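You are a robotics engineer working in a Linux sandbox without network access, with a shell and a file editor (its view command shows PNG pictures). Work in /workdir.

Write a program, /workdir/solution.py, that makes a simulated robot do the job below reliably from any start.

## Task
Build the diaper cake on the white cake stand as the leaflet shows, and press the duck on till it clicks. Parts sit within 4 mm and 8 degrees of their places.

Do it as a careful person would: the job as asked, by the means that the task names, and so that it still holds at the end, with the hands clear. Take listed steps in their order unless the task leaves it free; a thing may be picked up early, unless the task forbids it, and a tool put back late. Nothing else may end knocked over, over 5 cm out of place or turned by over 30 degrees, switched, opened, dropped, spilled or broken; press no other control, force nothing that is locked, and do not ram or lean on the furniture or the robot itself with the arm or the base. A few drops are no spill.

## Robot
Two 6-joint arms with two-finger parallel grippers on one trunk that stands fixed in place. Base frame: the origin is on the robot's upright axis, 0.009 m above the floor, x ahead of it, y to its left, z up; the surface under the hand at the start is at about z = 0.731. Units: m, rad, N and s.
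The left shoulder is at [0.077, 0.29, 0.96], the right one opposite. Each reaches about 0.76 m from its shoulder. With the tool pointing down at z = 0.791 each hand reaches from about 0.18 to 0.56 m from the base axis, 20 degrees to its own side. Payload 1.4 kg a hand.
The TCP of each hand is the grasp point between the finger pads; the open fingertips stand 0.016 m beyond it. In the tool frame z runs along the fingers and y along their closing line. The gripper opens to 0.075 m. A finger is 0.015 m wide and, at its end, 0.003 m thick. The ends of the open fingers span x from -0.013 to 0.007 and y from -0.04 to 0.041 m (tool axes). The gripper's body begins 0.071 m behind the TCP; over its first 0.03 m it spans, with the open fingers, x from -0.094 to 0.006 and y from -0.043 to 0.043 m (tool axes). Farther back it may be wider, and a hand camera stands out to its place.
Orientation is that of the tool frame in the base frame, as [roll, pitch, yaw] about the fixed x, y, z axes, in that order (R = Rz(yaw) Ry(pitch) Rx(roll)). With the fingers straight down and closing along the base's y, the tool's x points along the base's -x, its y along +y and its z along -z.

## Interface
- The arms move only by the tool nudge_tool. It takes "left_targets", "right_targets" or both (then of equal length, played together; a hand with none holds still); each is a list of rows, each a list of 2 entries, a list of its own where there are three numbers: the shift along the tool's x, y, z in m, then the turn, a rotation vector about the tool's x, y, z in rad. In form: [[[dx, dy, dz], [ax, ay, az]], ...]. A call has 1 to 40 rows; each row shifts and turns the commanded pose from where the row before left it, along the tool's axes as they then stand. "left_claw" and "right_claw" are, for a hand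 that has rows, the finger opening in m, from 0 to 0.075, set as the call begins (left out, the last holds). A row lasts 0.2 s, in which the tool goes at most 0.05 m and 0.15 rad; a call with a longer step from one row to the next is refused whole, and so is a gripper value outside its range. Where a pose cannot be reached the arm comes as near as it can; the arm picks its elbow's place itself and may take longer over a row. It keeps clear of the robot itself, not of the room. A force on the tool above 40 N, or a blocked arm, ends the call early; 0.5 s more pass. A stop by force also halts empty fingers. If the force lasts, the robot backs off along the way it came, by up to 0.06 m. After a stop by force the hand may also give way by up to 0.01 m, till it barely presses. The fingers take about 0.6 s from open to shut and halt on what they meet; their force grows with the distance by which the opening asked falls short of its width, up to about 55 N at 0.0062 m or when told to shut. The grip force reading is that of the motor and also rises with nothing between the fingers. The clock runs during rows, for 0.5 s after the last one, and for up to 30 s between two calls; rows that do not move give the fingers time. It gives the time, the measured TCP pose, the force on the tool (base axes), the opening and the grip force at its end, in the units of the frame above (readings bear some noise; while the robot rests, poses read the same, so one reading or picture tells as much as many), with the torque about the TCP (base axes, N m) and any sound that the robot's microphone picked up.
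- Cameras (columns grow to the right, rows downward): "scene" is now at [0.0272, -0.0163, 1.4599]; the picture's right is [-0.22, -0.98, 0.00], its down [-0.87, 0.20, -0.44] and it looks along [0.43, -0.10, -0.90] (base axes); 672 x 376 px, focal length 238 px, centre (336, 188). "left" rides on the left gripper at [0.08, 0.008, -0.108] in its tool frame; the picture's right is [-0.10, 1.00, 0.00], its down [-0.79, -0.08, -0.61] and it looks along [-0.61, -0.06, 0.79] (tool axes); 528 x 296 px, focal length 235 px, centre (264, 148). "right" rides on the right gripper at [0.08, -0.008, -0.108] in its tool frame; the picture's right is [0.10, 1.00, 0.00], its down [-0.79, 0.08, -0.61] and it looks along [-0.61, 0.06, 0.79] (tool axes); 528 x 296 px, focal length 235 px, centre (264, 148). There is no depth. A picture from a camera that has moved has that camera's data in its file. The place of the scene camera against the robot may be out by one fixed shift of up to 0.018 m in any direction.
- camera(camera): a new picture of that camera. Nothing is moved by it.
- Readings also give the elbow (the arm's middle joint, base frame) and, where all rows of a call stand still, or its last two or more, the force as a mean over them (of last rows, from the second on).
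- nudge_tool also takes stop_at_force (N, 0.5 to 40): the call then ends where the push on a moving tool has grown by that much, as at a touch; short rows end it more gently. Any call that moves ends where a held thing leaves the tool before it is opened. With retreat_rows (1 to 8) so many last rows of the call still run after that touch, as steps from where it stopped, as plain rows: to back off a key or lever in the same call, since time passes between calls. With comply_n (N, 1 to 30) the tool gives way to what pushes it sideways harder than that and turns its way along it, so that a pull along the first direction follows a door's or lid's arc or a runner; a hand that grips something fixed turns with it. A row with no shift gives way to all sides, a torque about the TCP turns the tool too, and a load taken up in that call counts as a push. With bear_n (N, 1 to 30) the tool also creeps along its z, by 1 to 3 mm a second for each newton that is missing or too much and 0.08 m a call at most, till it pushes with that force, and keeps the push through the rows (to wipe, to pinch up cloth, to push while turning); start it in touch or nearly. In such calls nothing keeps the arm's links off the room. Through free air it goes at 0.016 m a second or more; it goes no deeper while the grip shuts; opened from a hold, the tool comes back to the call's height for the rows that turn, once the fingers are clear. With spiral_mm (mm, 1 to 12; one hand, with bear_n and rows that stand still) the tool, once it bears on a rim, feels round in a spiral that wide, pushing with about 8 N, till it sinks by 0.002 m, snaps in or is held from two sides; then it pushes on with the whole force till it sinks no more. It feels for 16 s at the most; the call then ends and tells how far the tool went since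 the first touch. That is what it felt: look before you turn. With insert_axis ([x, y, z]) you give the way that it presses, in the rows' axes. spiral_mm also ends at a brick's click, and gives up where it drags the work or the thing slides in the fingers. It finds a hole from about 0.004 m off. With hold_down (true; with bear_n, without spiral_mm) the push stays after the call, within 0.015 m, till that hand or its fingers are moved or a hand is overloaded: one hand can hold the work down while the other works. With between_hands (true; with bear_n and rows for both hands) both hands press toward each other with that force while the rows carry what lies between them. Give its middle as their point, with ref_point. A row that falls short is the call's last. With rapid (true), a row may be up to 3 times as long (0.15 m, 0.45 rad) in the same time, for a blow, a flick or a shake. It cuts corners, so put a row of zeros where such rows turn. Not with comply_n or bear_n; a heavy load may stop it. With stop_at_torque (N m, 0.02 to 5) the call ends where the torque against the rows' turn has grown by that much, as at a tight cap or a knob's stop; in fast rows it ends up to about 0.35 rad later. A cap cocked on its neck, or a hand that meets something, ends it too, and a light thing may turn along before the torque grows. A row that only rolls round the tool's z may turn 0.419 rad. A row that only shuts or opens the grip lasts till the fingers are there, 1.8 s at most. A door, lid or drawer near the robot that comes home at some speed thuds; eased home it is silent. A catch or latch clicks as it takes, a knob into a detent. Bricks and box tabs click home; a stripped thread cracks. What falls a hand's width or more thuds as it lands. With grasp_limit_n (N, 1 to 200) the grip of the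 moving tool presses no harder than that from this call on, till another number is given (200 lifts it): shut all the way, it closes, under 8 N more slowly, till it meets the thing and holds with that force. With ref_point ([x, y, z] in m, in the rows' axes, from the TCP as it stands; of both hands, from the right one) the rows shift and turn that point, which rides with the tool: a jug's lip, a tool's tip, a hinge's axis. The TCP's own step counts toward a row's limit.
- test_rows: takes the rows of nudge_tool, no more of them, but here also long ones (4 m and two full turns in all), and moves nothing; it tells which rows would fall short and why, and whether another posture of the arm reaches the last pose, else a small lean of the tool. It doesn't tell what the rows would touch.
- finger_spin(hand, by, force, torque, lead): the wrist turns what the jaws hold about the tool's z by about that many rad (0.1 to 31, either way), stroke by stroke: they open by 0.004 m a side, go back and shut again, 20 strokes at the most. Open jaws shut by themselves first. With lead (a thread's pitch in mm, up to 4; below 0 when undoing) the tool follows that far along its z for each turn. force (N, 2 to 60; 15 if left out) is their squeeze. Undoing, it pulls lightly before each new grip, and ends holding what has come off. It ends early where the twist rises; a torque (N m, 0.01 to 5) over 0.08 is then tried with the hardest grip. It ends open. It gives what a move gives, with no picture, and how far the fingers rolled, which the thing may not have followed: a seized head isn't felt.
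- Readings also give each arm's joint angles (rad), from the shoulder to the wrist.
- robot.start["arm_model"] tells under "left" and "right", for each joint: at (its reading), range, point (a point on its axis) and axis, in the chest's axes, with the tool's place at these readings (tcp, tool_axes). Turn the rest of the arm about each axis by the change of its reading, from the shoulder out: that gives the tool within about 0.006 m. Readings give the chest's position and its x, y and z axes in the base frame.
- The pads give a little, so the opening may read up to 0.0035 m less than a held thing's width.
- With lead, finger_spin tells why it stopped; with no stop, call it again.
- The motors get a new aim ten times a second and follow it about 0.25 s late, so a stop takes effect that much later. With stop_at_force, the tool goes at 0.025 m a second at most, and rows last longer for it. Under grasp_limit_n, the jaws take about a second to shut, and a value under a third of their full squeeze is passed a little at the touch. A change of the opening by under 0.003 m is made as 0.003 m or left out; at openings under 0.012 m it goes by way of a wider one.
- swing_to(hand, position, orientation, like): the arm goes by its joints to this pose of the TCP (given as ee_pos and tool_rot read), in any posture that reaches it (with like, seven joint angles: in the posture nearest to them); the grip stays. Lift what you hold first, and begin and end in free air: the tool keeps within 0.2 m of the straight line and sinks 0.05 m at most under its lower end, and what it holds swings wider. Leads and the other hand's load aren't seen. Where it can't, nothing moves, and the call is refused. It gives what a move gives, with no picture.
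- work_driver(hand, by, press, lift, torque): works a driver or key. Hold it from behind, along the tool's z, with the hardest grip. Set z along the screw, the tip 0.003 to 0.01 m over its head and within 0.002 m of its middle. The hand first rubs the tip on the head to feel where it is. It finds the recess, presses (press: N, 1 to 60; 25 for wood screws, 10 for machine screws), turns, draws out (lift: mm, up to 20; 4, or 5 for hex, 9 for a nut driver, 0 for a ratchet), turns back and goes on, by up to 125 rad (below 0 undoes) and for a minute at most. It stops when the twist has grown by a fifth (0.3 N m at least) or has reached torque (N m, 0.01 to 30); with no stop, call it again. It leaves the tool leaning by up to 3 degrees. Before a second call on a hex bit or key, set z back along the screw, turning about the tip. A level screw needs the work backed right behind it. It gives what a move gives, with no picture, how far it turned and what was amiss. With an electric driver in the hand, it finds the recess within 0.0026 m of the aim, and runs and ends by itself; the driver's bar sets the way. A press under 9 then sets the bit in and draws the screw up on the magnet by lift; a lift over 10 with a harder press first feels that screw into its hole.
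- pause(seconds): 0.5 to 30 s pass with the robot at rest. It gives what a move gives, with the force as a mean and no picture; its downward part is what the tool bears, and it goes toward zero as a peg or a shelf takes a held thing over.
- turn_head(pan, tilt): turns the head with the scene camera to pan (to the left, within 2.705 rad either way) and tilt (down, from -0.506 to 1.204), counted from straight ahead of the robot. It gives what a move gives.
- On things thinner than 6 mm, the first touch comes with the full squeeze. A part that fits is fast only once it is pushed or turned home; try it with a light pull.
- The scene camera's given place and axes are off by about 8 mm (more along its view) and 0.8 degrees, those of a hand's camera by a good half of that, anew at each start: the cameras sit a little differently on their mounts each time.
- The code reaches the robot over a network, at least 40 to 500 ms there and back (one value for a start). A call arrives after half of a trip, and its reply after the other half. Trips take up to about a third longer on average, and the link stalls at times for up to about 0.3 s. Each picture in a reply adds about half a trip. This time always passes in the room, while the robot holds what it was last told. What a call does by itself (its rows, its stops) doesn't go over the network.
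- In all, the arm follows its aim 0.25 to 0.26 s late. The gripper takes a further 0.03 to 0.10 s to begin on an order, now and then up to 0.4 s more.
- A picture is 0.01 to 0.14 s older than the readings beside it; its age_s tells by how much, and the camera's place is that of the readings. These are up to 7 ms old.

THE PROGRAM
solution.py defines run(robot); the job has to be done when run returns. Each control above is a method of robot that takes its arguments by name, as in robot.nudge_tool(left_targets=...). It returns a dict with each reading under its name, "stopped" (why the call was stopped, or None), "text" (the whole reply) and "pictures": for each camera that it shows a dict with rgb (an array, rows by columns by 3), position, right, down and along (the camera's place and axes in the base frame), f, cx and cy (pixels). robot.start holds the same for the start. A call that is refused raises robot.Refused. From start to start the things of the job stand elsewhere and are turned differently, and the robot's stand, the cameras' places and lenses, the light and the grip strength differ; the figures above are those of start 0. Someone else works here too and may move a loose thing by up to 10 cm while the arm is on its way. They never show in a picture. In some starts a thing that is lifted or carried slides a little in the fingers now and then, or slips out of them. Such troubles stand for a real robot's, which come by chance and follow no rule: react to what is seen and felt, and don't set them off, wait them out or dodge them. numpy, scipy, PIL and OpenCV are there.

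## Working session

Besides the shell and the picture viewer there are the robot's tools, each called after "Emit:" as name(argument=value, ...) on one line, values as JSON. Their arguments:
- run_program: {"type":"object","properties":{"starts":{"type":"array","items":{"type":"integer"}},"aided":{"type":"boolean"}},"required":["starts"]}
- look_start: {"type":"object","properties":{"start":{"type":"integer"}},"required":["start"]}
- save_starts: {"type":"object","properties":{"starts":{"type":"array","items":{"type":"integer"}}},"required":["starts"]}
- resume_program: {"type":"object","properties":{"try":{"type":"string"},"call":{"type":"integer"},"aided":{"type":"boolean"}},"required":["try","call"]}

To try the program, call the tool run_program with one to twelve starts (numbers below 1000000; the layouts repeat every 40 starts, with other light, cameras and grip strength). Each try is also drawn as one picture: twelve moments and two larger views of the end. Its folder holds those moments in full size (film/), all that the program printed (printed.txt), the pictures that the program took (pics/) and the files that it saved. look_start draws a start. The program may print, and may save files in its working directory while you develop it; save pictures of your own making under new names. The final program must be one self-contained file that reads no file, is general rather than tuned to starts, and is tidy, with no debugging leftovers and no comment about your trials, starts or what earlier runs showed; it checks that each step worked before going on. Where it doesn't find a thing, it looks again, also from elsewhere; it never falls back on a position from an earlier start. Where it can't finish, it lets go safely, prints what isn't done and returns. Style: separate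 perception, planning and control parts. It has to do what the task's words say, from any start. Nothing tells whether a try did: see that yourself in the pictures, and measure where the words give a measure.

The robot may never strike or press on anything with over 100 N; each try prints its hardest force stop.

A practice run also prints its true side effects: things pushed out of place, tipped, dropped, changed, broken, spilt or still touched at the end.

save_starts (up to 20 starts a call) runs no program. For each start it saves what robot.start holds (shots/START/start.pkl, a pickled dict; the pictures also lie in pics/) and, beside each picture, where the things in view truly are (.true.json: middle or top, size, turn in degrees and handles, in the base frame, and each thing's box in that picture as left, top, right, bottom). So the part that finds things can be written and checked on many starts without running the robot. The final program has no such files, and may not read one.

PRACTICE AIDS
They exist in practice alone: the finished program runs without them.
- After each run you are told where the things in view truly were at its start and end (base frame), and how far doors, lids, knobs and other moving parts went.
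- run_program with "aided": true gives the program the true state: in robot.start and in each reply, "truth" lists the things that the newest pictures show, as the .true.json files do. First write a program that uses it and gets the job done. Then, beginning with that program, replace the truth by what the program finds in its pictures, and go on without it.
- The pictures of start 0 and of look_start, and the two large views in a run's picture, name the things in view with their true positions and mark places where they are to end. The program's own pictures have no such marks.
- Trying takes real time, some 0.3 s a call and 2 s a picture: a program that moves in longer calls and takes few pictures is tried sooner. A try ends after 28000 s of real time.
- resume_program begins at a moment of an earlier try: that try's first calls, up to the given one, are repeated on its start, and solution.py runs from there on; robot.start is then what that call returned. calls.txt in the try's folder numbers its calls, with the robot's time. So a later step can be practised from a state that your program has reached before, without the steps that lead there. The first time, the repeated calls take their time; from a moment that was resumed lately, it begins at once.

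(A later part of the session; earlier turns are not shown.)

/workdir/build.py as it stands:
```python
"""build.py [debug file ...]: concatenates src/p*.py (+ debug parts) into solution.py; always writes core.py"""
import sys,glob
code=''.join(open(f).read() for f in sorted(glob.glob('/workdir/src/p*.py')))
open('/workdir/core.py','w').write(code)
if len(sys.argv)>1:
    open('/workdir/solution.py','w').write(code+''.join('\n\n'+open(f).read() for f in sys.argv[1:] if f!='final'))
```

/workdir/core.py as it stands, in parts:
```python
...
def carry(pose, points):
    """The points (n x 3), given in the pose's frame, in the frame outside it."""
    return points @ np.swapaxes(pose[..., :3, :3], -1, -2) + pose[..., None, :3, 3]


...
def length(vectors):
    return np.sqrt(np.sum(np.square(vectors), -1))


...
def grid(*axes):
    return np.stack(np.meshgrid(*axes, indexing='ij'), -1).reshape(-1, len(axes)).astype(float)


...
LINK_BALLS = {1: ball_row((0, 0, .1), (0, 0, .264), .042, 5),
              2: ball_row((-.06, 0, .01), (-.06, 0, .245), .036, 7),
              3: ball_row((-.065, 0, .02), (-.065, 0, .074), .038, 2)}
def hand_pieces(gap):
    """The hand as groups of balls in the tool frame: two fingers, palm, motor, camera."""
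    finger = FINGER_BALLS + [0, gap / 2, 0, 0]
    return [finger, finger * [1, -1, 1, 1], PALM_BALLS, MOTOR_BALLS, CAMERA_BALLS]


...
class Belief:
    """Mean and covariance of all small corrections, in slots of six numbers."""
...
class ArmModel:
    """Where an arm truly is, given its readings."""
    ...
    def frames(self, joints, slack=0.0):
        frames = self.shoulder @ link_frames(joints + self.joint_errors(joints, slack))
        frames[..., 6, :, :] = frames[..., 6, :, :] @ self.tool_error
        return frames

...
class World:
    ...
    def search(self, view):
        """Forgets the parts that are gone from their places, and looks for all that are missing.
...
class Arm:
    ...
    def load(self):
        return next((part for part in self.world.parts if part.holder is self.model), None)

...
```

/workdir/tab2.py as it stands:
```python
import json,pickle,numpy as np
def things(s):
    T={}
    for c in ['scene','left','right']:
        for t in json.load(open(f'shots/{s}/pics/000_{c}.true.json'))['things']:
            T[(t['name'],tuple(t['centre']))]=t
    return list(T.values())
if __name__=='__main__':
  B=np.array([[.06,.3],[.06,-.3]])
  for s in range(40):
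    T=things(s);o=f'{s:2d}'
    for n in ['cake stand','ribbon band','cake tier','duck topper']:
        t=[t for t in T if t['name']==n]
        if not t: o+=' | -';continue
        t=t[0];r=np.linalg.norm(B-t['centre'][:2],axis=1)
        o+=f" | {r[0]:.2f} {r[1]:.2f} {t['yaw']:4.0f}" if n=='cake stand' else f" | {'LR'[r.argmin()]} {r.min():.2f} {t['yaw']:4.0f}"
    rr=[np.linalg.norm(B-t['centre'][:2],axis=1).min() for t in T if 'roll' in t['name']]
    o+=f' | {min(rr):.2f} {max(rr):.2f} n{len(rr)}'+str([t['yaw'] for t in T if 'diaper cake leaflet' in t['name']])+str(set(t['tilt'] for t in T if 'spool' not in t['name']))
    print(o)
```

```bash
cd /workdir && cat src/p5_job.py
```

```text
# ======================================================================================
# The job
# ======================================================================================

IN_HAND = np.array([.0008, .0005, .0008, .015, .015, .015])  # how a part shifts as the fingers shut
MOST_SETBACKS = 14


class Builder:
    def __init__(self, robot):
        self.world = World(robot)
        self.arms = {side: Arm(self.world, side) for side in SIDES}
        self.seats, self.finished, self.clicked = None, [], False

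    def other(self, arm):
        return next(other for other in self.arms.values() if other is not arm)

    # ---- Getting to know the scene ----

    def measure_hands(self):
        """Finds each hand camera's mount from pictures of the fingers, shut and open."""
        for side, arm in self.arms.items():
            arm.follow([[arm.model.joints[0], .1, 1.6, 1.3, 0, 0]], claw=0, rest=3)
            shots = [(self.world.picture(side), arm.model.gap)]
            arm.send([], claw=WIDE_OPEN, rest=4)
            arm.model.mount = fit_mount(arm.model.mount, shots + [(self.world.picture(side), arm.model.gap)])
            arm.follow([park_joints(side)])

    def calibrate(self, arm):
        """Finds the arm's errors from two looks at the table."""
        swing, sign = heading(self.world.stand.middle - arm.model.shoulder[:3, 3]), SIDES[arm.side]
        for joints in ([swing + sign * .25, .1, 1.55, 1.45, 0, 0], [swing + sign * .7, .3, 1.4, 1.45, 0, sign * 1.1]):
            arm.check(arm.follow([joints], rest=1))
            self.world.look(arm.side)
        arm.park()

    def view_from(self, arm, target, **wishes):
        """Brings the arm's camera to look at the target. Tells whether that could be done."""
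        return any(arm.travel(joints, claw=WIDE_OPEN, rest=1)
                   for joints in itertools.islice(viewpoints(self.world, arm.model, target, **wishes), 4))

    def park(self):
        for arm in sorted(self.arms.values(), key=lambda arm: -arm.model.tool[Z, 3]):
            try:
                arm.park()
            except Failed:
                self.other(arm).park()
                arm.glide(shift(z=.04) @ arm.model.tool, free=False)
                arm.park()

    def take_stock(self):
        """Clears and empties the hands, and finds everything on the table anew."""
        world = self.world
        if world.room:
            self.park()
        hunches = world.survey()
        for arm in self.arms.values():
            if arm.load:
                self.set_aside(arm, arm.load)
                arm.park()
            if not arm.model.calibrated and world.stand in world.parts:
                self.calibrate(arm)
        for x, y in hunches + list(grid([.58, .33], [-.48, -.16, .16, .48])):
            if world.missing:
                arm = self.arms['left' if y > 0 else 'right']
                self.other(arm).park()
                if self.view_from(arm, (x, y, 0), height=75 * DEG, distance=.32):
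                    world.search(world.look(arm.side))
        if world.stand in world.missing:
            raise Failed('the cake stand is not to be seen')

    def find_bow(self, ring):
        """Looks at a ring from several sides until its bow stands out. Tells whether it did."""
        world, evidence = self.world, np.zeros(len(BOW_TURNS))
        sides = heading(-ring.middle) + np.array([70, -70, 0, 120, -120, 35, -35]) * DEG
        for count, side in enumerate(sides):
            if evidence.max() > 8:
                bow = heading(ring.pose[:3, X]) + BOW + BOW_TURNS[evidence.argmax()]
                side = bow + np.sign(wrap(sides[2] - bow)) * (65 - 15 * (count % 3)) * DEG
            eye = ring.middle + circle(.15, 0, side)
            arm = min(self.arms.values(), key=lambda arm: length(eye - arm.model.shoulder[:3, 3]))
            self.other(arm).park()
            if self.view_from(arm, ring.middle, side=side, height=55 * DEG):
                view = self.confirm(arm.side, ring)
                evidence += bow_evidence(view, (ring.kind, ring.pose), world.shapes())
            rivals = abs(wrap(BOW_TURNS - BOW_TURNS[evidence.argmax()])) > 7 * DEG
            if evidence.max() > max(60, evidence[rivals].max() + 25):
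                break
        ring.anchor = ring.anchor @ turn(Z, BOW_TURNS[ndimage.gaussian_filter1d(evidence, 1, mode='wrap').argmax()])
        ring.oriented = evidence.max() > 15

    def confirm(self, camera, part):
        """Looks, and makes sure that this part and all others in sight are still where they were."""
        view = self.world.look(camera, part)
        gone = self.world.gone(view)
        edges, share = view.support[part]
        if camera != 'scene' and edges > 40 and share < .3:
            gone.append(part)
        for each in gone:
            each.lose()
        if gone:
            raise Failed(f'the {gone[0].kind.name} is no longer where it was')
        return view

    def choose_seats(self):
        """Turns the plan of the cake so that the duck and the rolls are easiest to set."""
        world, stand = self.world, self.world.stand
        if not world.of(DUCK):
            raise Failed('the duck is not to be seen')
        stand.anchor = shift(*stand.anchor[:3, 3])
        duck = Transfers(world, world.of(DUCK)[0], [part for part in world.parts if part is not stand])
        plans = [cake_seats(stand, phase) for phase in TURNS]
        costs = np.array([min(duck.plan(seats[DUCK][0])[0], 100) + min(plan_press(world, seats[DUCK][0].pose)[0], 100)
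                          for seats in plans])
        self.seats = plans[min(np.argsort(costs)[:6],
                               key=lambda i: 3 * costs[i] + sum(ring_order(world, plans[i][kind])[0] for kind in ROLLS))]

    # ---- Moving one part ----

    def pick(self, arm, part, grasp):
        world, grip, opening = self.world, GRIPS[part.kind], opening_for(part)
        self.other(arm).park()
        if not arm.travel(arm.model.solve(pre_grasp(part.pose @ grasp)), claw=opening if part.seat else WIDE_OPEN, rest=1):
            arm.model.setbacks.append(arm.model.solve(part.pose @ grasp))
            raise Failed(f'there is no way to the {part.kind.name}')
        part.loosen(part.doubt / 10)
        for camera in ('scene', arm.side):
            self.confirm(camera, part)
        tool = part.pose @ grasp
        arm.glide(shift(z=.028) @ tool, claw=opening)
        arm.settle(shift(z=.028) @ tool, .15 * (opening - grip.width))
        arm.glide(tool, free=False)
        if arm.miss(tool)[Z] > .007:
            raise arm.setback(f'the fingers did not get round the {part.kind.name}')
        if not part.seat:
            arm.settle(tool, .0015, upright_weight=1)
        arm.grip(0, grip.force)
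        if not grip.held[0] < arm.model.gap < grip.held[1]:
            arm.grip(opening)
            raise arm.setback(f'the {part.kind.name} is not between the fingers')
        local, seat = inverse(arm.model.tool) @ part.pose, part.seat
        centred = arm.model.tool @ shift(y=-(local @ grasp)[Y, 3]) @ local
        part.put(centred, all_ways(.002, .08) if part.kind is DUCK else IN_HAND * (1 + (part.kind in RINGS)), arm.model)
        part.seat = None
        arm.glide(shift(z=max(.03, seat.approach[Z] if seat else 0)) @ arm.model.tool, free=False)
        world.look(arm.side, part)

    def place(self, arm, part, seat):
        world = self.world
        spins = turn(Z, TURNS if part.kind in ROLLS else np.zeros(1))
        costs = seat.rate(Space(world, arm.model), spins @ inverse(part.local), -.002)
        if not np.isfinite(costs).any():
            raise arm.setback(f'the {part.kind.name} cannot be set down as it is held')
        drop, spin = np.unravel_index(costs.argmin(), costs.shape)

        def tool_at(*offset):
            return shift(*offset) @ seat.pose @ spins[spin] @ inverse(part.local)

        if not arm.travel(arm.model.solve(tool_at(*seat.approach)), rest=1):
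            arm.model.setbacks.append(arm.model.solve(tool_at(0, 0, 0)))
            raise Failed(f'there is no way to the place of the {part.kind.name}')
        cameras = [arm.side]
        if seat.stand:
            helper = self.other(arm)
            if part.kind is DUCK:
                wishes = dict(target=seat.pose[:3, 3] + [0, 0, .008], height=12 * DEG, distance=.2)
            else:
                wishes = dict(target=seat.pose[:3, 3] + [0, 0, min(seat.hover, .05) + .02], height=40 * DEG)
            helps = self.view_from(helper, work=[tool_at(*seat.approach), tool_at(0, 0, 0)], **wishes)
            cameras.append(helper.side if helps else 'scene')
            world.loosen_cake(.001)
            self.confirm('scene', world.stand)
        self.watch(part, cameras)
        try:
            self.insert(arm, part, seat, tool_at, DROPS[drop], cameras)
        except Slipped:
            part.put(seat.pose)
        except Failed:
            for offset in ((0, 0, seat.hover), seat.approach):
                arm.glide(tool_at(*offset), free=False)
            raise
        self.release(arm, part, seat, cameras)

    def watch(self, part, cameras):
        part.loosen(IN_HAND / 2)
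        for camera in cameras:
            self.world.look(camera, part)

    def insert(self, arm, part, seat, tool_at, drop, cameras):
        """Lowers the held part into its seat, and begins again if it catches or arrives askew."""
        pegged = seat.stand and part.kind in (TIER, DUCK)
        for attempt in range(4):
            arm.glide(tool_at(0, 0, seat.hover), .012, rest=1)
            if seat.stand:
                self.watch(part, cameras)
            arm.settle(tool_at(0, 0, seat.hover), seat.precision, part.local[:3, 3])
            short = arm.lower(tool_at(0, 0, seat.hover), seat.hover - drop)
            if short > .003 and pegged and arm.feel_round():
                height = part.pose[Z, 3] - seat.pose[Z, 3] + .005
                short = arm.lower(tool_at(0, 0, height), height - drop)
            if seat.stand:
                self.world.loosen_cake(.001 if short < .004 else .003, .0005)
            if short < .004:
                self.watch(part, cameras)
                off = part.pose[:3, 3] - seat.pose[:3, 3]
                if off[Z] < drop + .004 and (pegged or length(off[:2]) < seat.precision + .001 * (1 + attempt)):
                    return
        raise arm.setback(f'the {part.kind.name} does not go down into its place')

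    def release(self, arm, part, seat, cameras):
        """Opens the fingers as far as there is room, draws back and sees how the part has come to rest."""
        world, grip = self.world, GRIPS[part.kind]
        space = Space(world, arm.model, without=[part])
        way_up = arm.model.solve(shift(z=np.array([0, .015, .03])) @ arm.model.tool)
        spare = np.arange(.003, .0121, .001)
        room = np.array([space.clearance(way_up, grip.width + 2 * each).min() for each in spare])
        level = turn(Z, heading((part.pose @ inverse(seat.pose))[:3, X])) @ seat.pose
        level[:3, 3] = np.r_[part.pose[:2, 3], seat.pose[Z, 3]]
        part.put(level)
        part.loosen(part.doubt / 5)
        part.seat = seat if seat.stand else None
        part.placings += bool(seat.stand)
        arm.grip(grip.width + 2 * spare[np.argmax(np.minimum(spare, 2 * room + .002))])
        arm.glide(shift(z=.025) @ arm.model.tool, .004)
        arm.glide(pre_grasp(shift(z=-.025) @ arm.model.tool), rest=1)
        world.loosen_cake(.0005, .0005)
        edges, shares = np.transpose([world.look(camera, part, all_ways(.006, .12)).support[part] for camera in cameras])
        if edges.sum() > 30 and edges @ shares < .3 * edges.sum():
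            part.lose()
            raise Failed(f'the {part.kind.name} is not where it was let go')

    def set_aside(self, arm, part):
        """Sets a held part down on a free spot of the table."""
        space, rest = Space(self.world, arm.model), resting(part)
        spots = Transfers(self.world, part).free_spots()
        tools = turn(Z, TURNS) @ rest @ inverse(part.local)
        costs = np.array([Seat(part.kind, shift(*spot)).rate(space, tools, -.002)[0] for spot in spots])
        spot, way = np.unravel_index(costs.argmin(), costs.shape)
        self.place(arm, part, Seat(part.kind, shift(*spots[spot]) @ turn(Z, TURNS[way]) @ rest))

    def move(self, parts, seat):
        """Makes the first move of the best way of bringing one of these parts to the seat."""
        options = [Transfers(self.world, part) for part in parts]
        for directly in (len(parts) > 1, False):
            plans = [(*option.plan(seat, directly), option.part) for option in options]
            cost, side, grasp, target, part = min(plans, key=lambda plan: plan[0])
            if np.isfinite(cost):
                self.pick(self.arms[side], part, grasp)
                self.place(self.arms[side], part, target)
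                return True
        return False

    # ---- The leaflet's steps ----

    def fill(self, kind, seats):
        """Fills the seats of one step, and sets anew what does not sit well."""
        world = self.world
        for _ in range(4 * len(seats) + 6):
            seated = [part for part in world.of(kind) if part.seat]
            loose = [part for part in world.of(kind) if not part.seat]
            for ring in seated + loose:
                if not ring.oriented:
                    self.find_bow(ring)
            astray = [part for part in seated if part.seat.misfit(part) > min(.55 + .12 * part.placings, 1)]
            if any(self.move([part], part.seat) for part in astray):
                continue
            if len(seated) == len(seats):
                return
            if not loose:
                raise Failed(f'a {kind.name} is not to be seen')
            if not self.move(loose, seats[ring_order(world, seats)[1][0] if kind in ROLLS else 0]):
                raise Failed(f'no hand can bring the {kind.name} to its place')
        raise Failed(f'the {kind.name} does not stay in its place')

    def press_duck(self):
        """Lays the shut fingers across the duck's back and presses until it clicks."""
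        world, duck = self.world, self.world.of(DUCK)[0]
        cost, side, press = plan_press(world, duck.pose)
        arm, helper = self.arms[side], self.other(self.arms[side])
        above = shift(z=.035) @ duck.pose @ press
        helper.park()
        if not np.isfinite(cost) or not arm.travel(arm.model.solve(above), rest=1):
            raise Failed('there is no way to press on the duck')
        arm.grip(0)
        helps = self.view_from(helper, duck.pose[:3, 3], height=25 * DEG, work=[above, duck.pose @ press])
        cameras = [side, helper.side if helps else 'scene']
        for camera in cameras:
            self.confirm(camera, duck)
        above = shift(z=.024) @ duck.pose @ press
        arm.glide(above)
        arm.settle(above, .001, BLADE)
        if arm.lower(above, .027) < .012:
            self.clicked = arm.push_down(BLADE, np.arange(5, 36, 3))
        failure = arm.setback('the duck has not clicked')
        arm.glide(shift(z=.035) @ arm.model.tool, free=False, rest=1)
        world.loosen_cake(.002)
        duck.loosen([0, 0, .003, 0, 0, .05])
        for camera in cameras:
            self.confirm(camera, duck)
        if not self.clicked:
            raise failure

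    def work(self):
        self.take_stock()
        if not self.seats:
            self.choose_seats()
        for kind, seats in self.seats.items():
            if kind not in self.finished or kind is DUCK and not self.clicked:
                self.fill(kind, seats)
                self.finished.append(kind)
        if not self.clicked:
            self.press_duck()
        self.park()

    def build(self):
        self.measure_hands()
        for _ in range(MOST_SETBACKS):
            try:
                return self.work()
            except (Failed, self.world.robot.Refused) as failure:
                print('Setback:', failure)


def run(robot):
    Builder(robot).build()
```

```bash
cd /workdir && sed -n 120,268p src/p1_see.py
```

```text
        groups = [(6, balls) for balls in hand_pieces(self.gap)] + list(LINK_BALLS.items())
        return [np.c_[carry(frames[i], balls[:, :3]), balls[:, 3]] for i, balls in groups]


class Part:
    """A part, with its pose in the world or, while held, in the holder's tool frame."""

    def __init__(self, belief, kind):
        self.belief, self.kind = belief, kind
        self.slot = belief.new_slot(np.zeros(6))
        self.anchor = self.pivot = self.holder = None
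        self.seat = None  # its place in the cake, while it is there
        self.oriented = kind not in RINGS  # a ring's yaw is known only once its bow is seen
        self.placings = 0

    def lose(self):
        self.anchor = self.holder = self.seat = None
        self.oriented = self.kind not in RINGS

    def put(self, pose, spread=0.0, holder=None):
        self.anchor, self.holder = pose if holder is None else inverse(holder.tool) @ pose, holder
        self.pivot = shift(*pose[:3] @ [0, 0, self.kind.height / 2, 1]) if holder is None else np.eye(4)
        self.belief.restart(self.slot, spread)

    def loosen(self, spread):
        self.belief.loosen([self.slot], spread)

    @property
    def local(self):
        return displaced(self.pivot, self.belief.mean[self.slot]) @ inverse(self.pivot) @ self.anchor

    @property
    def pose(self):
        return self.local if self.holder is None else self.holder.tool @ self.local

    @property
    def middle(self):
        return self.pose[:3] @ [0, 0, self.kind.height / 2, 1]

    @property
    def doubt(self):
        """How it can have moved unnoticed: between the pads, or on its support."""
        if self.holder:
            return np.array([.006, .0005, .006, .02, .15, .02]) if self.kind is not DUCK else all_ways(.004, .15)
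        return on_table(.012, .15 * (self.pose[Z, Z] < .9 or self.kind is DUCK))

    def effect(self):
        if self.holder is None:
            return self.belief.effect(self.slot, self.middle)
        tool = self.holder.tool
        return self.holder.effect() + self.belief.effect(self.slot, tool[:3, 3], tool[:3, :3])


def soft_step(value):
    return 0.5 + 0.5 * np.tanh(value / 2)


def sample(image, pixels):
    pixels = pixels.astype(np.float32)
    return cv2.remap(image, pixels[..., 0], pixels[..., 1], cv2.INTER_LINEAR, borderMode=cv2.BORDER_REPLICATE)


def classify(rgb, balance):
    """How much each pixel looks like wood, white, blue and yellow. A picture that shows much of the
    table renews its camera's colour balance."""
    red, green, blue = cv2.split(cv2.GaussianBlur(rgb, (0, 0), .7))
    warmth, tint = (red - blue) / (red + blue + 10), (green - red) / (green + red + 10)
    table = (abs(warmth - .24) < .12) & (tint < -.05) & (abs(warmth + 2 * tint - .04) < .1) & (red > 70)
    if table.mean() > .15:
        balance[:] = .225 - np.median(warmth[table]), -.095 - np.median(tint[table])
    warmth, tint = warmth + balance[0], tint + balance[1]
    warm = soft_step((warmth - tint - .18) / .025)
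    cold = soft_step((tint - warmth - .2) / .03) * soft_step((blue - 55) / 6)
    yellow = warm * soft_step((warmth + 2 * tint - .17) / .015)
    white = (1 - warm) * (1 - cold) * soft_step((green - 70) / 8)
    return np.dstack([warm - yellow, white, cold, yellow]).astype(np.float32)


class View:
    """A picture, its camera and how much each pixel looks like each of the parts' colours."""

    def __init__(self, picture, name, balance, room=None):
        self.name, self.rgb, self.room = name, picture['rgb'].astype(np.float32), room
        self.size = np.array(self.rgb.shape[1::-1])
        self.focal, self.centre = picture['f'], np.array([picture['cx'] - .5, picture['cy'] - .5])
        axes = Rotation.from_matrix(np.transpose([picture['right'], picture['down'], picture['along']]))
        self.pose = self.told_pose = shift(z=-TABLE_HEIGHT) @ make_pose(picture['position'], axes)
        self.colours = classify(self.rgb, balance)
        self.hidden = np.zeros(self.rgb.shape[:2], np.uint8)

    @property
    def eye(self):
        return self.pose[:3, 3]

    def depth(self, points):
        return (points - self.eye) @ self.pose[:3, Z]

    def project(self, points):
        local = (points - self.eye) @ self.pose[:3, :3]
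        return self.focal * local[..., :2] / np.maximum(local[..., 2:], 1e-3) + self.centre

    def rays(self, pixels):
        return np.c_[(pixels - self.centre) / self.focal, np.ones(len(pixels))] @ self.pose[:3, :3].T

    def index(self, pixels):
        whole = np.clip(np.rint(pixels), 0, self.size - 1).astype(int)
        return whole[..., 1], whole[..., 0]

    def shows(self, pixels):
        return self.hidden[self.index(pixels)] == 0

    def hide(self, pieces):
        """Marks the border, and what the convex groups of balls cover, as not to be used."""
        self.hidden[:] = 1
        self.hidden[4:-4, 4:-4] = 0
        for balls in pieces:
            balls = balls[self.depth(balls[:, :3]) > balls[:, 3] + .01]
            if len(balls):
                sight = balls[:, :3] - self.eye
                across = np.cross(sight[:, None], circle(1, 0, round_angles(12)) @ self.pose[:3, :3].T)
                rims = balls[:, None, :3] + across * (balls[:, 3:] / length(across))[..., None]
                pixels = np.clip(self.project(rims.reshape(-1, 3)), -9000, 9000).astype(np.int32)
                cv2.fillConvexPoly(self.hidden, cv2.convexHull(pixels), 1)
        self.hidden = cv2.dilate(self.hidden, np.ones((5, 5), np.uint8))


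def cast_rays(eye, rays, shapes):
    """Depth and colour of the first of the shapes (kind, pose) that each ray meets."""
    depth, colours = np.full(len(rays), 9.0), np.full(len(rays), WOOD)
    unit = rays / length(rays)[:, None]

    def meet(chosen, entry, met, colour):
        met = met & (entry > 0) & (entry < depth[chosen])
        depth[chosen[met]], colours[chosen[met]] = entry[met], colour

    for kind, pose in shapes:
        middle = pose[:3, 3] + pose[:3, Z] * kind.height / 2 - eye
        chosen = np.flatnonzero(middle @ middle - (unit @ middle) ** 2 < (kind.size + .002) ** 2)
        start, way = (eye - pose[:3, 3]) @ pose[:3, :3], rays[chosen] @ pose[:3, :3] + 1e-12
        flat = way[:, X] ** 2 + way[:, Y] ** 2
        closest = -(way[:, :2] @ start[:2]) / flat
        miss = start[:2] @ start[:2] - closest ** 2 * flat
        for inner, outer, bottom, top, colour in kind.tubes:
            bore, half = np.sqrt(np.maximum(np.square([[inner], [outer]]) - miss, 0) / flat)
            ends = (np.array([[bottom], [top]]) - start[Z]) / way[:, Z]
            entry = np.maximum(closest - half, ends.min(0))
            entry = np.where(abs(entry - closest) < bore, closest + bore, entry)
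            meet(chosen, entry, entry < np.minimum(closest + half, ends.max(0)), colour)
        for frame, half, colour in kind.eggs:
```

```bash
cd /workdir && cat mock.py t_p.py score.py tr.sh; cat e8.py; ls; ls runs | tail -12
```

```text
from tools import *
from tab2 import things
class Still:
    def __init__(s,n): s.start=pickle.load(open(f'shots/{n}/start.pkl','rb'))
    def camera(s,camera): return s.start
def mock(n):
    w=World(Still(n));v=w.picture('scene');w.room=Room(v)
    for t in things(n):
        if t['name'] in KN:
            k=KN[t['name']];p=[q for q in w.missing if q.kind is k][0];p.put(shift(*t['centre'][:2])@turn(Z,t['yaw']*DEG)@(DUCK_LYING if k is DUCK else np.eye(4)),on_table(.003))
    w.fit(v,8);w.room.map_clutter(w.shapes())
    for h,a in w.arms.items(): a.joints=park_joints(h)
    return w
from mock import *
f=lambda c:'.' if c>99 else '0123456789abcdefghijklmnopqrstuvwxyz'[min(35,int(c))]
for n in map(int,sys.argv[1:]):
    w=mock(n);st=w.stand
    if not w.of(DUCK): continue
    T=Transfers(w,w.of(DUCK)[0],[p for p in w.parts if p is not st]);S=[cake_seats(st,ph)[DUCK][0] for ph in TURNS]
    print(n,''.join(f(T.plan(s)[0]) for s in S),flush=True)
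"""score.py RUN [starts]: true final errors from an aided run's log"""
import pickle,sys,glob,numpy as np
D=np.pi/180
def wrap(a): return (a+180)%360-180
def final(log):
    S=None;rolls={'diaper roll':[],'terry roll':[]};one={}
    for n,kw,o in log:
        T=o.get('truth') or [];s=[t for t in T if t['name']=='cake stand']
        if not s: continue
        S=s[0]
        for t in T:
            d=(np.array(t['centre'])-S['centre'])*1e3+[0,0,105];c=complex(*d[:2])*np.exp(-1j*S['yaw']*D)
            if t['name'] in rolls and abs(c)<65 and abs(d[2]-(63.5 if 'diaper' in t['name'] else 152.5))<6:
                rolls[t['name']]=[r for r in rolls[t['name']] if abs(r[0]-c)>20]+[(c,t['tilt'])]
            elif t['name'] in ('ribbon band','cake tier','duck topper'):
                y=t['yaw']-S['yaw'];one[t['name']]=(c-{'r':-3j,'c':-1j,'d':.7}[t['name'][0]]*np.exp(1j*y*D),d[2]-{'r':39,'c':128,'d':232}[t['name'][0]],y,t['tilt'])
    return rolls,one
def errs(rolls,ph):
    return [np.array([abs(c-r*np.exp(1j*(ph+a+np.arange(n)*360/n)*D)).min() for c,_ in rolls[k]]) for k,r,a,n in (('diaper roll',49.7,90,7),('terry roll',31,45,4))]
def report(rolls,one):
    if 'ribbon band' not in one: return 'no band'
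    b=one['ribbon band'][2];P=b+np.arange(-10,10,.25)
    ph=P[np.argmin([np.sum(np.concatenate(errs(rolls,p)+[[0]])**2) for p in P])];e=errs(rolls,ph)
    return (f"diapers {e[0].round(1)} terry {e[1].round(1)} (by band's turn max {np.concatenate(errs(rolls,b)+[[0]]).max():.1f}) tilt {max([0]+[t for k in rolls for _,t in rolls[k]])} "
      +' '.join(f"{k.split()[k[0]!='d']} {abs(v[0]):.1f}/{v[1]:.0f}/{wrap(v[2]-ph):.0f}°" for k,v in one.items()))
if __name__=='__main__':
    for d in sorted(glob.glob(f'runs/{int(sys.argv[1]):03d}_*'),key=lambda d:int(d.split('start')[1])):
        log,looks=pickle.load(open(d+'/log.pkl','rb'));r=final(log)
        print(d.split('start')[1],report(*r),'snap' if any('snap' in (o.get('heard') or '') for _,_,o in log) else 'NO SNAP')
#!/bin/bash
# tr.sh RUN START from to
awk -v a=$3 -v b=$4 '$1+0>=a && $1+0<=b' runs/$(printf %03d $1)_start$2/trace.txt | sed 's/  */ /g; s/\[ /[/g; s/est-true/e/; s/true yaw/ty/; s/\.0 tilt/ t/g; s/ miss//; s/ look//; s/ F \[.*//; s/diaper at//; s/ribbon at//; s/duck t at//; s/cake t at//; s/terry at//' | cut -c1-170
def run(robot):
    b = Builder(robot); arm = b.arms['right']; rng = np.random.default_rng(1); out = []
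    b.arms['left'].follow([[b.arms['left'].model.joints[0], .1, 1.6, 1.3, 0, 0], park_joints('left')])
    home = np.array([0.2, .45, 1.3, 1.1, 0, 0]); arm.follow([[arm.model.joints[0], .1, 1.6, 1.3, 0, 0], [.2, .1, 1.3, 1.1, 0, 0]])
    while len(out) < 700:
        x, y = rng.uniform(.17, .36), rng.uniform(-.6, .2)
        R = pointing(rng.uniform(-np.pi, np.pi), rng.choice([0, 0, 15, 30, 45, 60, 90]) * DEG)
        zs = np.linspace(.25, .02, 30)
        q = solve_joints(inverse(arm.model.nominal_shoulder) @ shift(x, y, zs) @ R)
        q = q[joint_room(q) > .01]
        if len(q) < 10 or abs(np.diff(q, axis=0)).max() > .2: continue
        far = np.r_[q[0, 0] * .3, .1, 1.2, q[0, 3:]]
        path = np.vstack([np.linspace(arm.aim, far, 5), np.linspace(far, q[0], 6)[1:-1], q])
        try: r = robot.test_rows(right_targets=arm.steps(path).round(7).tolist())
        except robot.Refused as e: r = {'text': 'refused ' + str(e)}
        out.append((path[1:], r['text']))
    pickle.dump(out, open('body.pkl', 'wb'))
aim.py
bowdata.py
bowdata2.py
build.py
core.py
dbg.py
e1.py
e2.py
e3.py
e4.py
e5.py
e6.py
e7.py
e8.py
ed.py
lg.py
lib1.py
mock.py
mont.py
mounts.pkl
old
ov.py
pics
runs
score.py
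shots
solution.py
src
src_v1
src_v2
start0
t_bow.py
t_bow0.py
t_bow2.py
t_cal.py
t_col.py
t_det.py
t_det2.py
t_dg.py
t_dim.py
t_duck.py
t_el.py
t_est.py
t_jam.py
t_k.py
t_p.py
t_plan.py
t_res.py
t_slot.py
tab2.py
tools.py
tr.sh
v
vis1.py
zz.py
015_start5
016_start0
016_start1
016_start2
016_start3
016_start4
016_start5
017_start0
017_start2
017_start5
017_start7
018_start7
```

```bash
cd /workdir && python build.py && cat tools.py && cat > t_body.py <<'E'
from tools import *
import re
D=pickle.load(open('runs/018_start7/body.pkl','rb'))
import collections
c=collections.Counter(re.sub(r'[-\d.]+(, [-\d.]+)*','N',t)[:260] for _,t in D)
for k,v in c.most_common(6): print(v,k)
E
python t_body.py; sed -n 112,122p src/p1_see.py
```

```text
from core import *
import pickle,time,sys,mont
np.set_printoptions(precision=2,suppress=True,linewidth=200)
def draw(v,shapes,k=2,flip=None):
    im=v.rgb[...,::-1].copy();im[v.hidden>0]*=[1,.8,1]
    im=cv2.resize(im.astype(np.uint8),None,fx=k,fy=k,interpolation=cv2.INTER_CUBIC);E=Edges(v,shapes)
    if len(E.owner):
      t,ok=E.find(np.full(len(E.owner),2.5))
      for u,g,b in zip(E.pixels,ok&(abs(t)<1.3),E.bold): cv2.circle(im,tuple(np.round((u+.5)*k-.5).astype(int)),1,((0,200,0) if b else (255,150,0)) if g else (0,0,255),-1)
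    return im if v.name=='scene' else im[::-1,::-1].copy()
def truth_of(log,T=None):
    T={} if T is None else T
    for n,kw,o in log:
        for t in o.get('truth') or []: T[t['name'],tuple(t['centre'])]=t
    return list(T.values())
def compare(w,T):
    A=[];B=[]
    for p in w.parts:
        c=np.array([t['centre'][:2] for t in T if t['name']==p.kind.name]);A.append(p.middle[:2]);B.append(c[length(c-A[-1]).argmin()])
    A,B=np.array(A)@[1,1j],np.array(B)@[1,1j];k=np.array([p.kind is not DUCK for p in w.parts])&(abs(A-B)<.06)
    a,b=A-A[k].mean(),B-B[k].mean();r=np.vdot(a[k],b[k])/np.vdot(a[k],a[k]);return abs(a*r-b)*1e3,abs(r)
class Replay:
    def __init__(s,f): s.start,s.log=pickle.load(open(f,'rb'))
    def camera(s,camera): return s.cur
def replay_cal(s,run='010'):
    R=Replay(f'runs/{run}_start{s}/log.pkl');w=World(R);T=truth_of(R.log);shots={h:[] for h in SIDES};V=[]
    for n,kw,o in R.log:
        if n=='nudge_tool':
            w.read(o);h='left' if 'left_targets' in kw else 'right';w.arms[h].slack=o['slack'];continue
        R.cur=o;c=kw['camera']
        if c=='scene': w.survey();V.append(w.room.view)
        elif not w.parts:
            shots[c].append((View(o['pictures'][c]),w.arms[c].gap))
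            if len(shots[c])==2: w.arms[c].mount=fit_mount(w.arms[c].mount,shots[c])
        else: V.append(w.look(c)[0])
    return w,V,T
KN={k.name:k for k in KINDS}
def closeups(s,run='012'):
    R=Replay(f'runs/{run}_start{s}/log.pkl');out,P=pickle.load(open(f'runs/{run}_start{s}/out.pkl','rb'));V=[]
    for i,pose,hid in out:
        c=R.log[i][1]['camera'];v=View(R.log[i][2]['pictures'][c],c);v.pose=pose;v.hidden=hid;V.append(v)
    return V,[(KN[n],p) for n,p in P],truth_of(R.log)
def crop(v,c,r,n,im=None,k=1):
    u=(v.project(np.array(c))+.5)*k-.5;r=r*v.focal/v.depth(np.array(c))*k;im=v.rgb[...,::-1] if im is None else im[::-1,::-1]
    return cv2.warpAffine(im.astype(np.float32),np.array([[-2*r/n,0,u[0]+r],[0,-2*r/n,u[1]+r]]),(n,n),flags=cv2.INTER_CUBIC|cv2.WARP_INVERSE_MAP).clip(0,255).astype(np.uint8)
443 every row is in reach
152 right hand would fall short: row N (row N: the arm would meet the robot's body; short by N m and N rad; no clear posture reaches the last pose from here; it does with the tool turned by [N] rad about the base axes)
99 right hand would fall short: row N (row N: the arm would meet the robot's body; short by N m and N rad; no clear posture reaches the last pose from here)
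6 right hand would fall short: row N (row N: the arm would meet the robot's body; short by N m and N rad; another posture of the arm reaches the last pose)
        motion[:, self.offset_slot] = per_joint
        motion[:, self.slack_slot] = per_joint * self.slack
        motion[:, self.sag_slot] = per_joint * self.levers(self.joints)
        return motion

    def pieces(self, joints=None):
        """Hand and links as groups of balls in the world."""
        frames = self.frames(self.joints, self.slack) if joints is None else self.frames(joints)
        groups = [(6, balls) for balls in hand_pieces(self.gap)] + list(LINK_BALLS.items())
        return [np.c_[carry(frames[i], balls[:, :3]), balls[:, 3]] for i, balls in groups]
```

```bash
cd /workdir && cat > t_body.py <<'E'
from tools import *
import re
D=pickle.load(open('runs/018_start7/body.pkl','rb'))
free=[];hit=[];prev=[]
for q,t in D:
    m=re.search(r'short: row (\d+)',t)
    if not m: free+=list(q[8:]);continue
    r=int(m[1])-1
    free+=list(q[8:r])
    if r>9: hit.append(q[r]);prev.append(q[r-1])
free,hit=np.array(free),np.array(hit);print(len(free),len(hit))
M=ArmModel(Belief(),'right')
def balls(q):
    F=M.frames(q);G=[(6,np.vstack(hand_pieces(.075)))]+list(LINK_BALLS.items())[1:]
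    return np.hstack([carry(F[:,i],b[:,:3]) for i,b in G]),np.concatenate([b[:,3] for _,b in G])
Cf,R=balls(free);Ch,_=balls(hit)
pickle.dump((free,hit,Cf,Ch,R),open('/tmp/b.pkl','wb'))
# carve: cells occupied by free balls
from scipy.spatial import cKDTree
ax=[np.arange(0,.3,.005),np.arange(-.6,.2,.005),np.arange(0,.4,.005)]
occ=np.zeros([len(a) for a in ax],bool)
G=grid(*ax)
for r in np.unique(R.round(3)):
    c=Cf[:,R.round(3)==r].reshape(-1,3);c=c[c[:,0]<.33]
    d=cKDTree(c).query(G,distance_upper_bound=r+.003)[0];occ|=np.isfinite(d).reshape(occ.shape)
ims=[]
for z in (.02,.05,.08,.11,.14,.17,.2,.23,.26,.29):
    im=cv2.resize((occ[:,:,int(z/.005)]*200).astype(np.uint8),None,fx=3,fy=3,interpolation=0);im=cv2.cvtColor(im,8)
    for x in (.1,.15,.2): im[int(x/.005*3)]=(0,0,255)
    for y in np.arange(-.5,.2,.1): im[:,int((y+.6)/.005*3)]=(0,150,0)
    cv2.putText(im,str(z),(5,15),0,.5,(0,255,255));ims.append(im)
cv2.imwrite('v/a.png',np.vstack([np.hstack(ims[i:i+2]) for i in range(0,10,2)]))
E
python t_body.py
```

```text
16992 245
```

View /workdir/v/a.png

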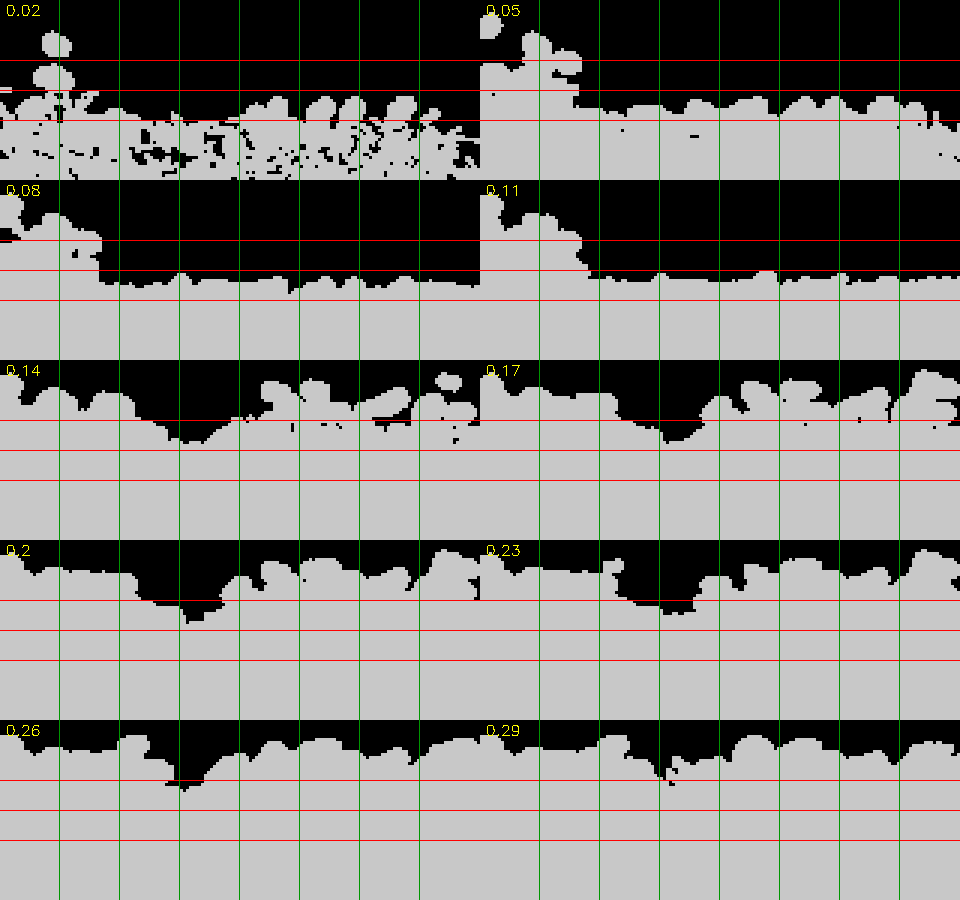

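```bash
cd /workdir && cat > t_body2.py <<'E'
from tools import *
free,hit,Cf,Ch,R=pickle.load(open('/tmp/b.pkl','rb'))
Cf=Cf.astype(np.float32)
M=ArmModel(Belief(),'right');nh=len(np.vstack(hand_pieces(.075)))
names=np.concatenate([[n]*len(b) for n,b in zip('f f palm motor cam l2 l3'.split(),hand_pieces(.075)+[LINK_BALLS[2],LINK_BALLS[3]])])
def box(C,a,b,c): return length(np.maximum(np.stack([C[...,0]-a,abs(C[...,1])-b,C[...,2]-c],-1),0))-R
def cyl(C,r,d): return np.hypot(np.maximum(np.hypot(C[...,0]-.06,C[...,1]+.3)-r,0),np.maximum(C[...,2]-d,0))-R
def own(C,q):
    F=M.frames(q);U=carry(F[:,1],grid([0],[0],np.linspace(0,.264,8)))
    d=np.min([length(C-U[:,[i]]) for i in range(8)],0)-R;d[:,nh:]=9;return d
for nm,f,h in (('box',box(Cf,.145,.42,.10),box(Ch,.145,.42,.10)),('cyl',cyl(Cf,.05,.22),cyl(Ch,.05,.22)),('own',own(Cf,free),own(Ch,hit))):
    print(nm,'free min by piece',{n:np.percentile(f[:,names==n].min(1),[0,.2]).round(3).tolist() for n in np.unique(names)})
    globals()['H'+nm]=h;globals()['F'+nm]=f
b=Hbox.min(1);print('hit box dist',np.percentile(b,[0,10,50,70,80,90,95,100])*1e3)
for i in np.argsort(-b)[:40]: print(f'{b[i]*1e3:.0f}',names[Hbox[i].argmin()],Ch[i,Hbox[i].argmin()],f'cyl {Hcyl[i].min()*1e3:.0f}',names[Hcyl[i].argmin()],Ch[i,Hcyl[i].argmin()],f'own {Hown[i].min()*1e3:.0f}')
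E
python t_body2.py | sed 's/np.str_//g'
```

```text
box free min by piece {('cam'): [0.004, 0.013], ('f'): [0.017, 0.022], ('l2'): [0.031, 0.065], ('l3'): [0.077, 0.103], ('motor'): [0.019, 0.046], ('palm'): [0.02, 0.037]}
cyl free min by piece {('cam'): [0.0, 0.017], ('f'): [0.016, 0.025], ('l2'): [0.039, 0.055], ('l3'): [0.09, 0.109], ('motor'): [0.032, 0.058], ('palm'): [0.03, 0.038]}
own free min by piece {('cam'): [0.034, 0.046], ('f'): [0.045, 0.055], ('l2'): [9.0, 9.0], ('l3'): [9.0, 9.0], ('motor'): [0.059, 0.084], ('palm'): [0.053, 0.071]}
hit box dist [  3.56  10.28  20.07  23.24  24.76  26.61  58.68 120.16]
120 f [ 0.17 -0.37  0.22] cyl 57 cam [ 0.07 -0.27  0.29] own 40
116 cam [ 0.07 -0.22  0.23] cyl 18 cam [ 0.07 -0.22  0.23] own 49
108 f [ 0.21 -0.4   0.19] cyl 25 cam [ 0.08 -0.34  0.26] own 31
95 f [ 0.16 -0.27  0.2 ] cyl 29 f [ 0.12 -0.26  0.24] own 46
86 f [ 0.16 -0.38  0.19] cyl 58 cam [ 0.09 -0.29  0.29] own 37
81 f [ 0.17 -0.12  0.18] cyl 22 cam [ 0.09 -0.24  0.25] own 41
71 f [ 0.15 -0.36  0.17] cyl 14 f [ 0.13 -0.31  0.22] own 46
71 f [ 0.15 -0.22  0.17] cyl 66 f [ 0.15 -0.22  0.17] own 31
71 f [ 0.14 -0.3   0.17] cyl 20 f [ 0.13 -0.31  0.23] own 47
64 f [ 0.16 -0.31  0.16] cyl 14 f [ 0.13 -0.3   0.22] own 49
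63 f [ 0.15 -0.34  0.16] cyl 14 f [ 0.13 -0.29  0.23] own 43
62 f [ 0.21 -0.17  0.12] cyl 18 cam [ 0.1  -0.23  0.21] own 51
59 f [ 0.17 -0.3   0.16] cyl 53 cam [ 0.09 -0.26  0.29] own 40
56 f [ 0.19 -0.44  0.13] cyl 11 cam [ 0.11 -0.35  0.24] own 37
55 f [ 0.15 -0.31  0.16] cyl 20 f [ 0.14 -0.32  0.22] own 50
49 f [ 0.16 -0.31  0.15] cyl 14 f [ 0.13 -0.28  0.23] own 43
48 f [ 0.16 -0.33  0.15] cyl 17 f [ 0.13 -0.29  0.21] own 47
38 f [ 0.18 -0.41  0.1 ] cyl 16 cam [ 0.13 -0.34  0.23] own 44
35 f [ 0.16 -0.31  0.13] cyl 30 cam [ 0.09 -0.25  0.26] own 42
31 l2 [ 0.18 -0.01  0.16] cyl 217 l2 [ 0.17 -0.02  0.24] own 243
29 cam [ 0.11 -0.21  0.15] cyl 33 f [ 0.15 -0.31  0.16] own 68
29 cam [ 0.08 -0.41  0.15] cyl 27 cam [ 0.07 -0.39  0.15] own 63
27 f [ 0.17 -0.45  0.11] cyl 116 f [ 0.17 -0.43  0.12] own 173
27 f [ 0.17 -0.19  0.11] cyl 74 f [ 0.19 -0.26  0.16] own 121
27 f [ 0.17 -0.44  0.1 ] cyl 102 f [ 0.15 -0.43  0.16] own 147
27 f [ 0.16 -0.43  0.12] cyl 75 f [ 0.16 -0.38  0.17] own 119
26 f [ 0.17 -0.4   0.12] cyl 87 f [ 0.19 -0.36  0.14] own 143
26 f [ 0.17 -0.07  0.12] cyl 74 cam [ 0.15 -0.2   0.15] own 124
26 cam [ 0.07 -0.41  0.14] cyl 28 cam [ 0.08 -0.39  0.14] own 95
26 f [ 0.17 -0.15  0.11] cyl 68 f [ 0.17 -0.24  0.13] own 131
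26 l2 [0.16 0.01 0.16] cyl 224 l2 [ 0.16 -0.01  0.27] own 246
26 f [0.17 0.15 0.11] cyl 261 l2 [ 0.15 -0.04  0.41] own 186
26 f [ 0.16 -0.07  0.12] cyl 25 cam [ 0.09 -0.21  0.16] own 78
26 f [ 0.17 -0.3   0.12] cyl 25 f [ 0.14 -0.33  0.15] own 89
25 f [0.17 0.12 0.13] cyl 265 l2 [ 0.13 -0.04  0.42] own 235
25 f [0.17 0.04 0.12] cyl 271 l2 [ 0.16 -0.06  0.45] own 243
25 f [0.17 0.07 0.12] cyl 272 l2 [ 0.12 -0.08  0.47] own 239
25 f [0.17 0.03 0.11] cyl 199 cam [ 0.18 -0.06  0.21] own 195
25 f [ 0.17 -0.43  0.11] cyl 93 f [ 0.13 -0.44  0.16] own 138
25 f [ 0.16 -0.13  0.13] cyl 106 f [ 0.19 -0.2   0.13] own 163
```

```bash
cd /workdir && cat t_bow2.py; ls runs/017_start7 runs/016_start1; cat runs/017_start7/printed.txt | head -20
```

```text
from bowdata2 import *
def prep(view,shapes):
    h,w=view.hidden.shape
    depth,colours=(a.reshape(w,h).T for a in cast_rays(view.eye,view.rays(grid(range(w),range(h))),shapes))
    return depth,view.colours@[-1,-1,1,-1]*(view.hidden==0)*~ndimage.binary_dilation(colours==BLUE)
def ev(view,pre,pose,kind,par,yaws):
    W,x0,x1,mid,h0,h1=np.array(par)/1e3
    depth,gain=pre
    x,y,z=grid(np.linspace(x0,x1,5),np.linspace(-1,1,61),np.linspace(-1,1,15)).T
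    pts=carry(pose@turn(Z,yaws+BOW),np.c_[kind.tubes[-1][1]+x,W*y,mid+z*(h0+(h1-h0)*abs(y))])
    r,c=view.index(view.project(pts))
    flat=np.sort(np.where(view.depth(pts)<depth[r,c],r*depth.shape[1]+c,0),1)
    return np.sum(gain.ravel()[flat[:,1:]]*(np.diff(flat,axis=1)>0),1)
D=data([17]);Y_=np.arange(-12,13)*DEG
for k in RINGS:
    L=[(s,i,v,prep(v,sh),P,eye) for run,s,i,kk,v,P,sh,eye in D if kk is k and length(eye)>.15]
    f=lambda par:-sum(ev(d[2],d[3],d[4],k,par,np.zeros(1)).max() for d in L)
    par=np.array([25 if k is BAND else 18.7,-1,3,25.5,4,8.]);best=b0=f(par)
    for st in (1,.5,.25):
        for j in (0,1,2,3,5):
            for sg in (1,-1):
                while True:
                    p=par.copy();p[j]+=sg*st;c=f(p)
                    if c<best: par,best=p,c
                    else: break
    print(k.name,par,b0,best)
    for s,i,v,pre,P,eye in L:
        e=ndimage.gaussian_filter1d(ev(v,pre,P,k,par,Y_),1.5);j=e.argmax()
        if e.max()>15:print(f'{s}/{i} az {wrap(heading(eye)-BOW)/DEG:.0f} el {np.arctan2(eye[2],length(eye[:2]))/DEG:.0f} err {j-12} sc {e.max():.0f} sharp {e.max()-e[abs(np.arange(25)-j)>=5].max():.0f}',end=' | ')
    print()
runs/016_start1:
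calls.txt
film
film.png
log.pkl
pics
printed.txt
solution.py
trace.txt

runs/017_start7:
calls.txt
film
film.png
log.pkl
pics
printed.txt
solution.py
trace.txt
```

```bash
cd /workdir && cat > t_dist.py <<'E'
import pickle,glob,numpy as np,sys
for f in sorted(glob.glob('runs/0%s*/log.pkl'%(sys.argv[1] if len(sys.argv)>1 else '1[3-7]'))):
    try: log,_=pickle.load(open(f,'rb'))
    except Exception: continue
    last={};near={}
    for i,(n,kw,o) in enumerate(log):
        for k,t in last.items():
            for s in('left','right'):
                if s+'_ee_pos' in o: near[k]=min(near[k],np.linalg.norm(np.array(o[s+'_ee_pos'])-t['centre']))
        for t in o.get('truth') or []:
            if 'roll' in t['name']: continue
            k=t['name']
            if k in last:
                d=np.array(t['centre'])-last[k]['centre']
                if np.linalg.norm(d)>.006 and abs(d[2])<.003 and (near[k]>.1 or k=='cake stand'): print(f[5:-8],i,k,(d*1e3).round(),t['yaw']-last[k]['yaw'],round(near[k],2))
            last[k]=t;near[k]=9
E
python t_dist.py | head -30
```

```text
013_start32 234 cake tier [-33. -31.   0.] 1.0 9
014_start31 64 duck topper [ 4. -4. -2.] -4.0 0.14
017_start0 685 spool rest [-124.  -13.    0.] 0.0 0.4
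017_start0 697 cake stand [-7. -4.  0.] 2.0 0.12
017_start0 697 ribbon band [-8. -4.  0.] 1.0 0.19
017_start0 699 cake stand [-7. -6.  1.] -5.0 0.12
017_start0 699 ribbon band [-7. -6.  1.] -5.0 0.19
017_start0 704 cake stand [-9. -6. -1.] 0.0 0.12
017_start0 704 ribbon band [-8. -6. -1.] 1.0 0.19
017_start0 707 cake stand [-8. -9.  2.] 0.0 0.12
017_start0 707 ribbon band [ -9. -10.   2.] 0.0 0.19
```

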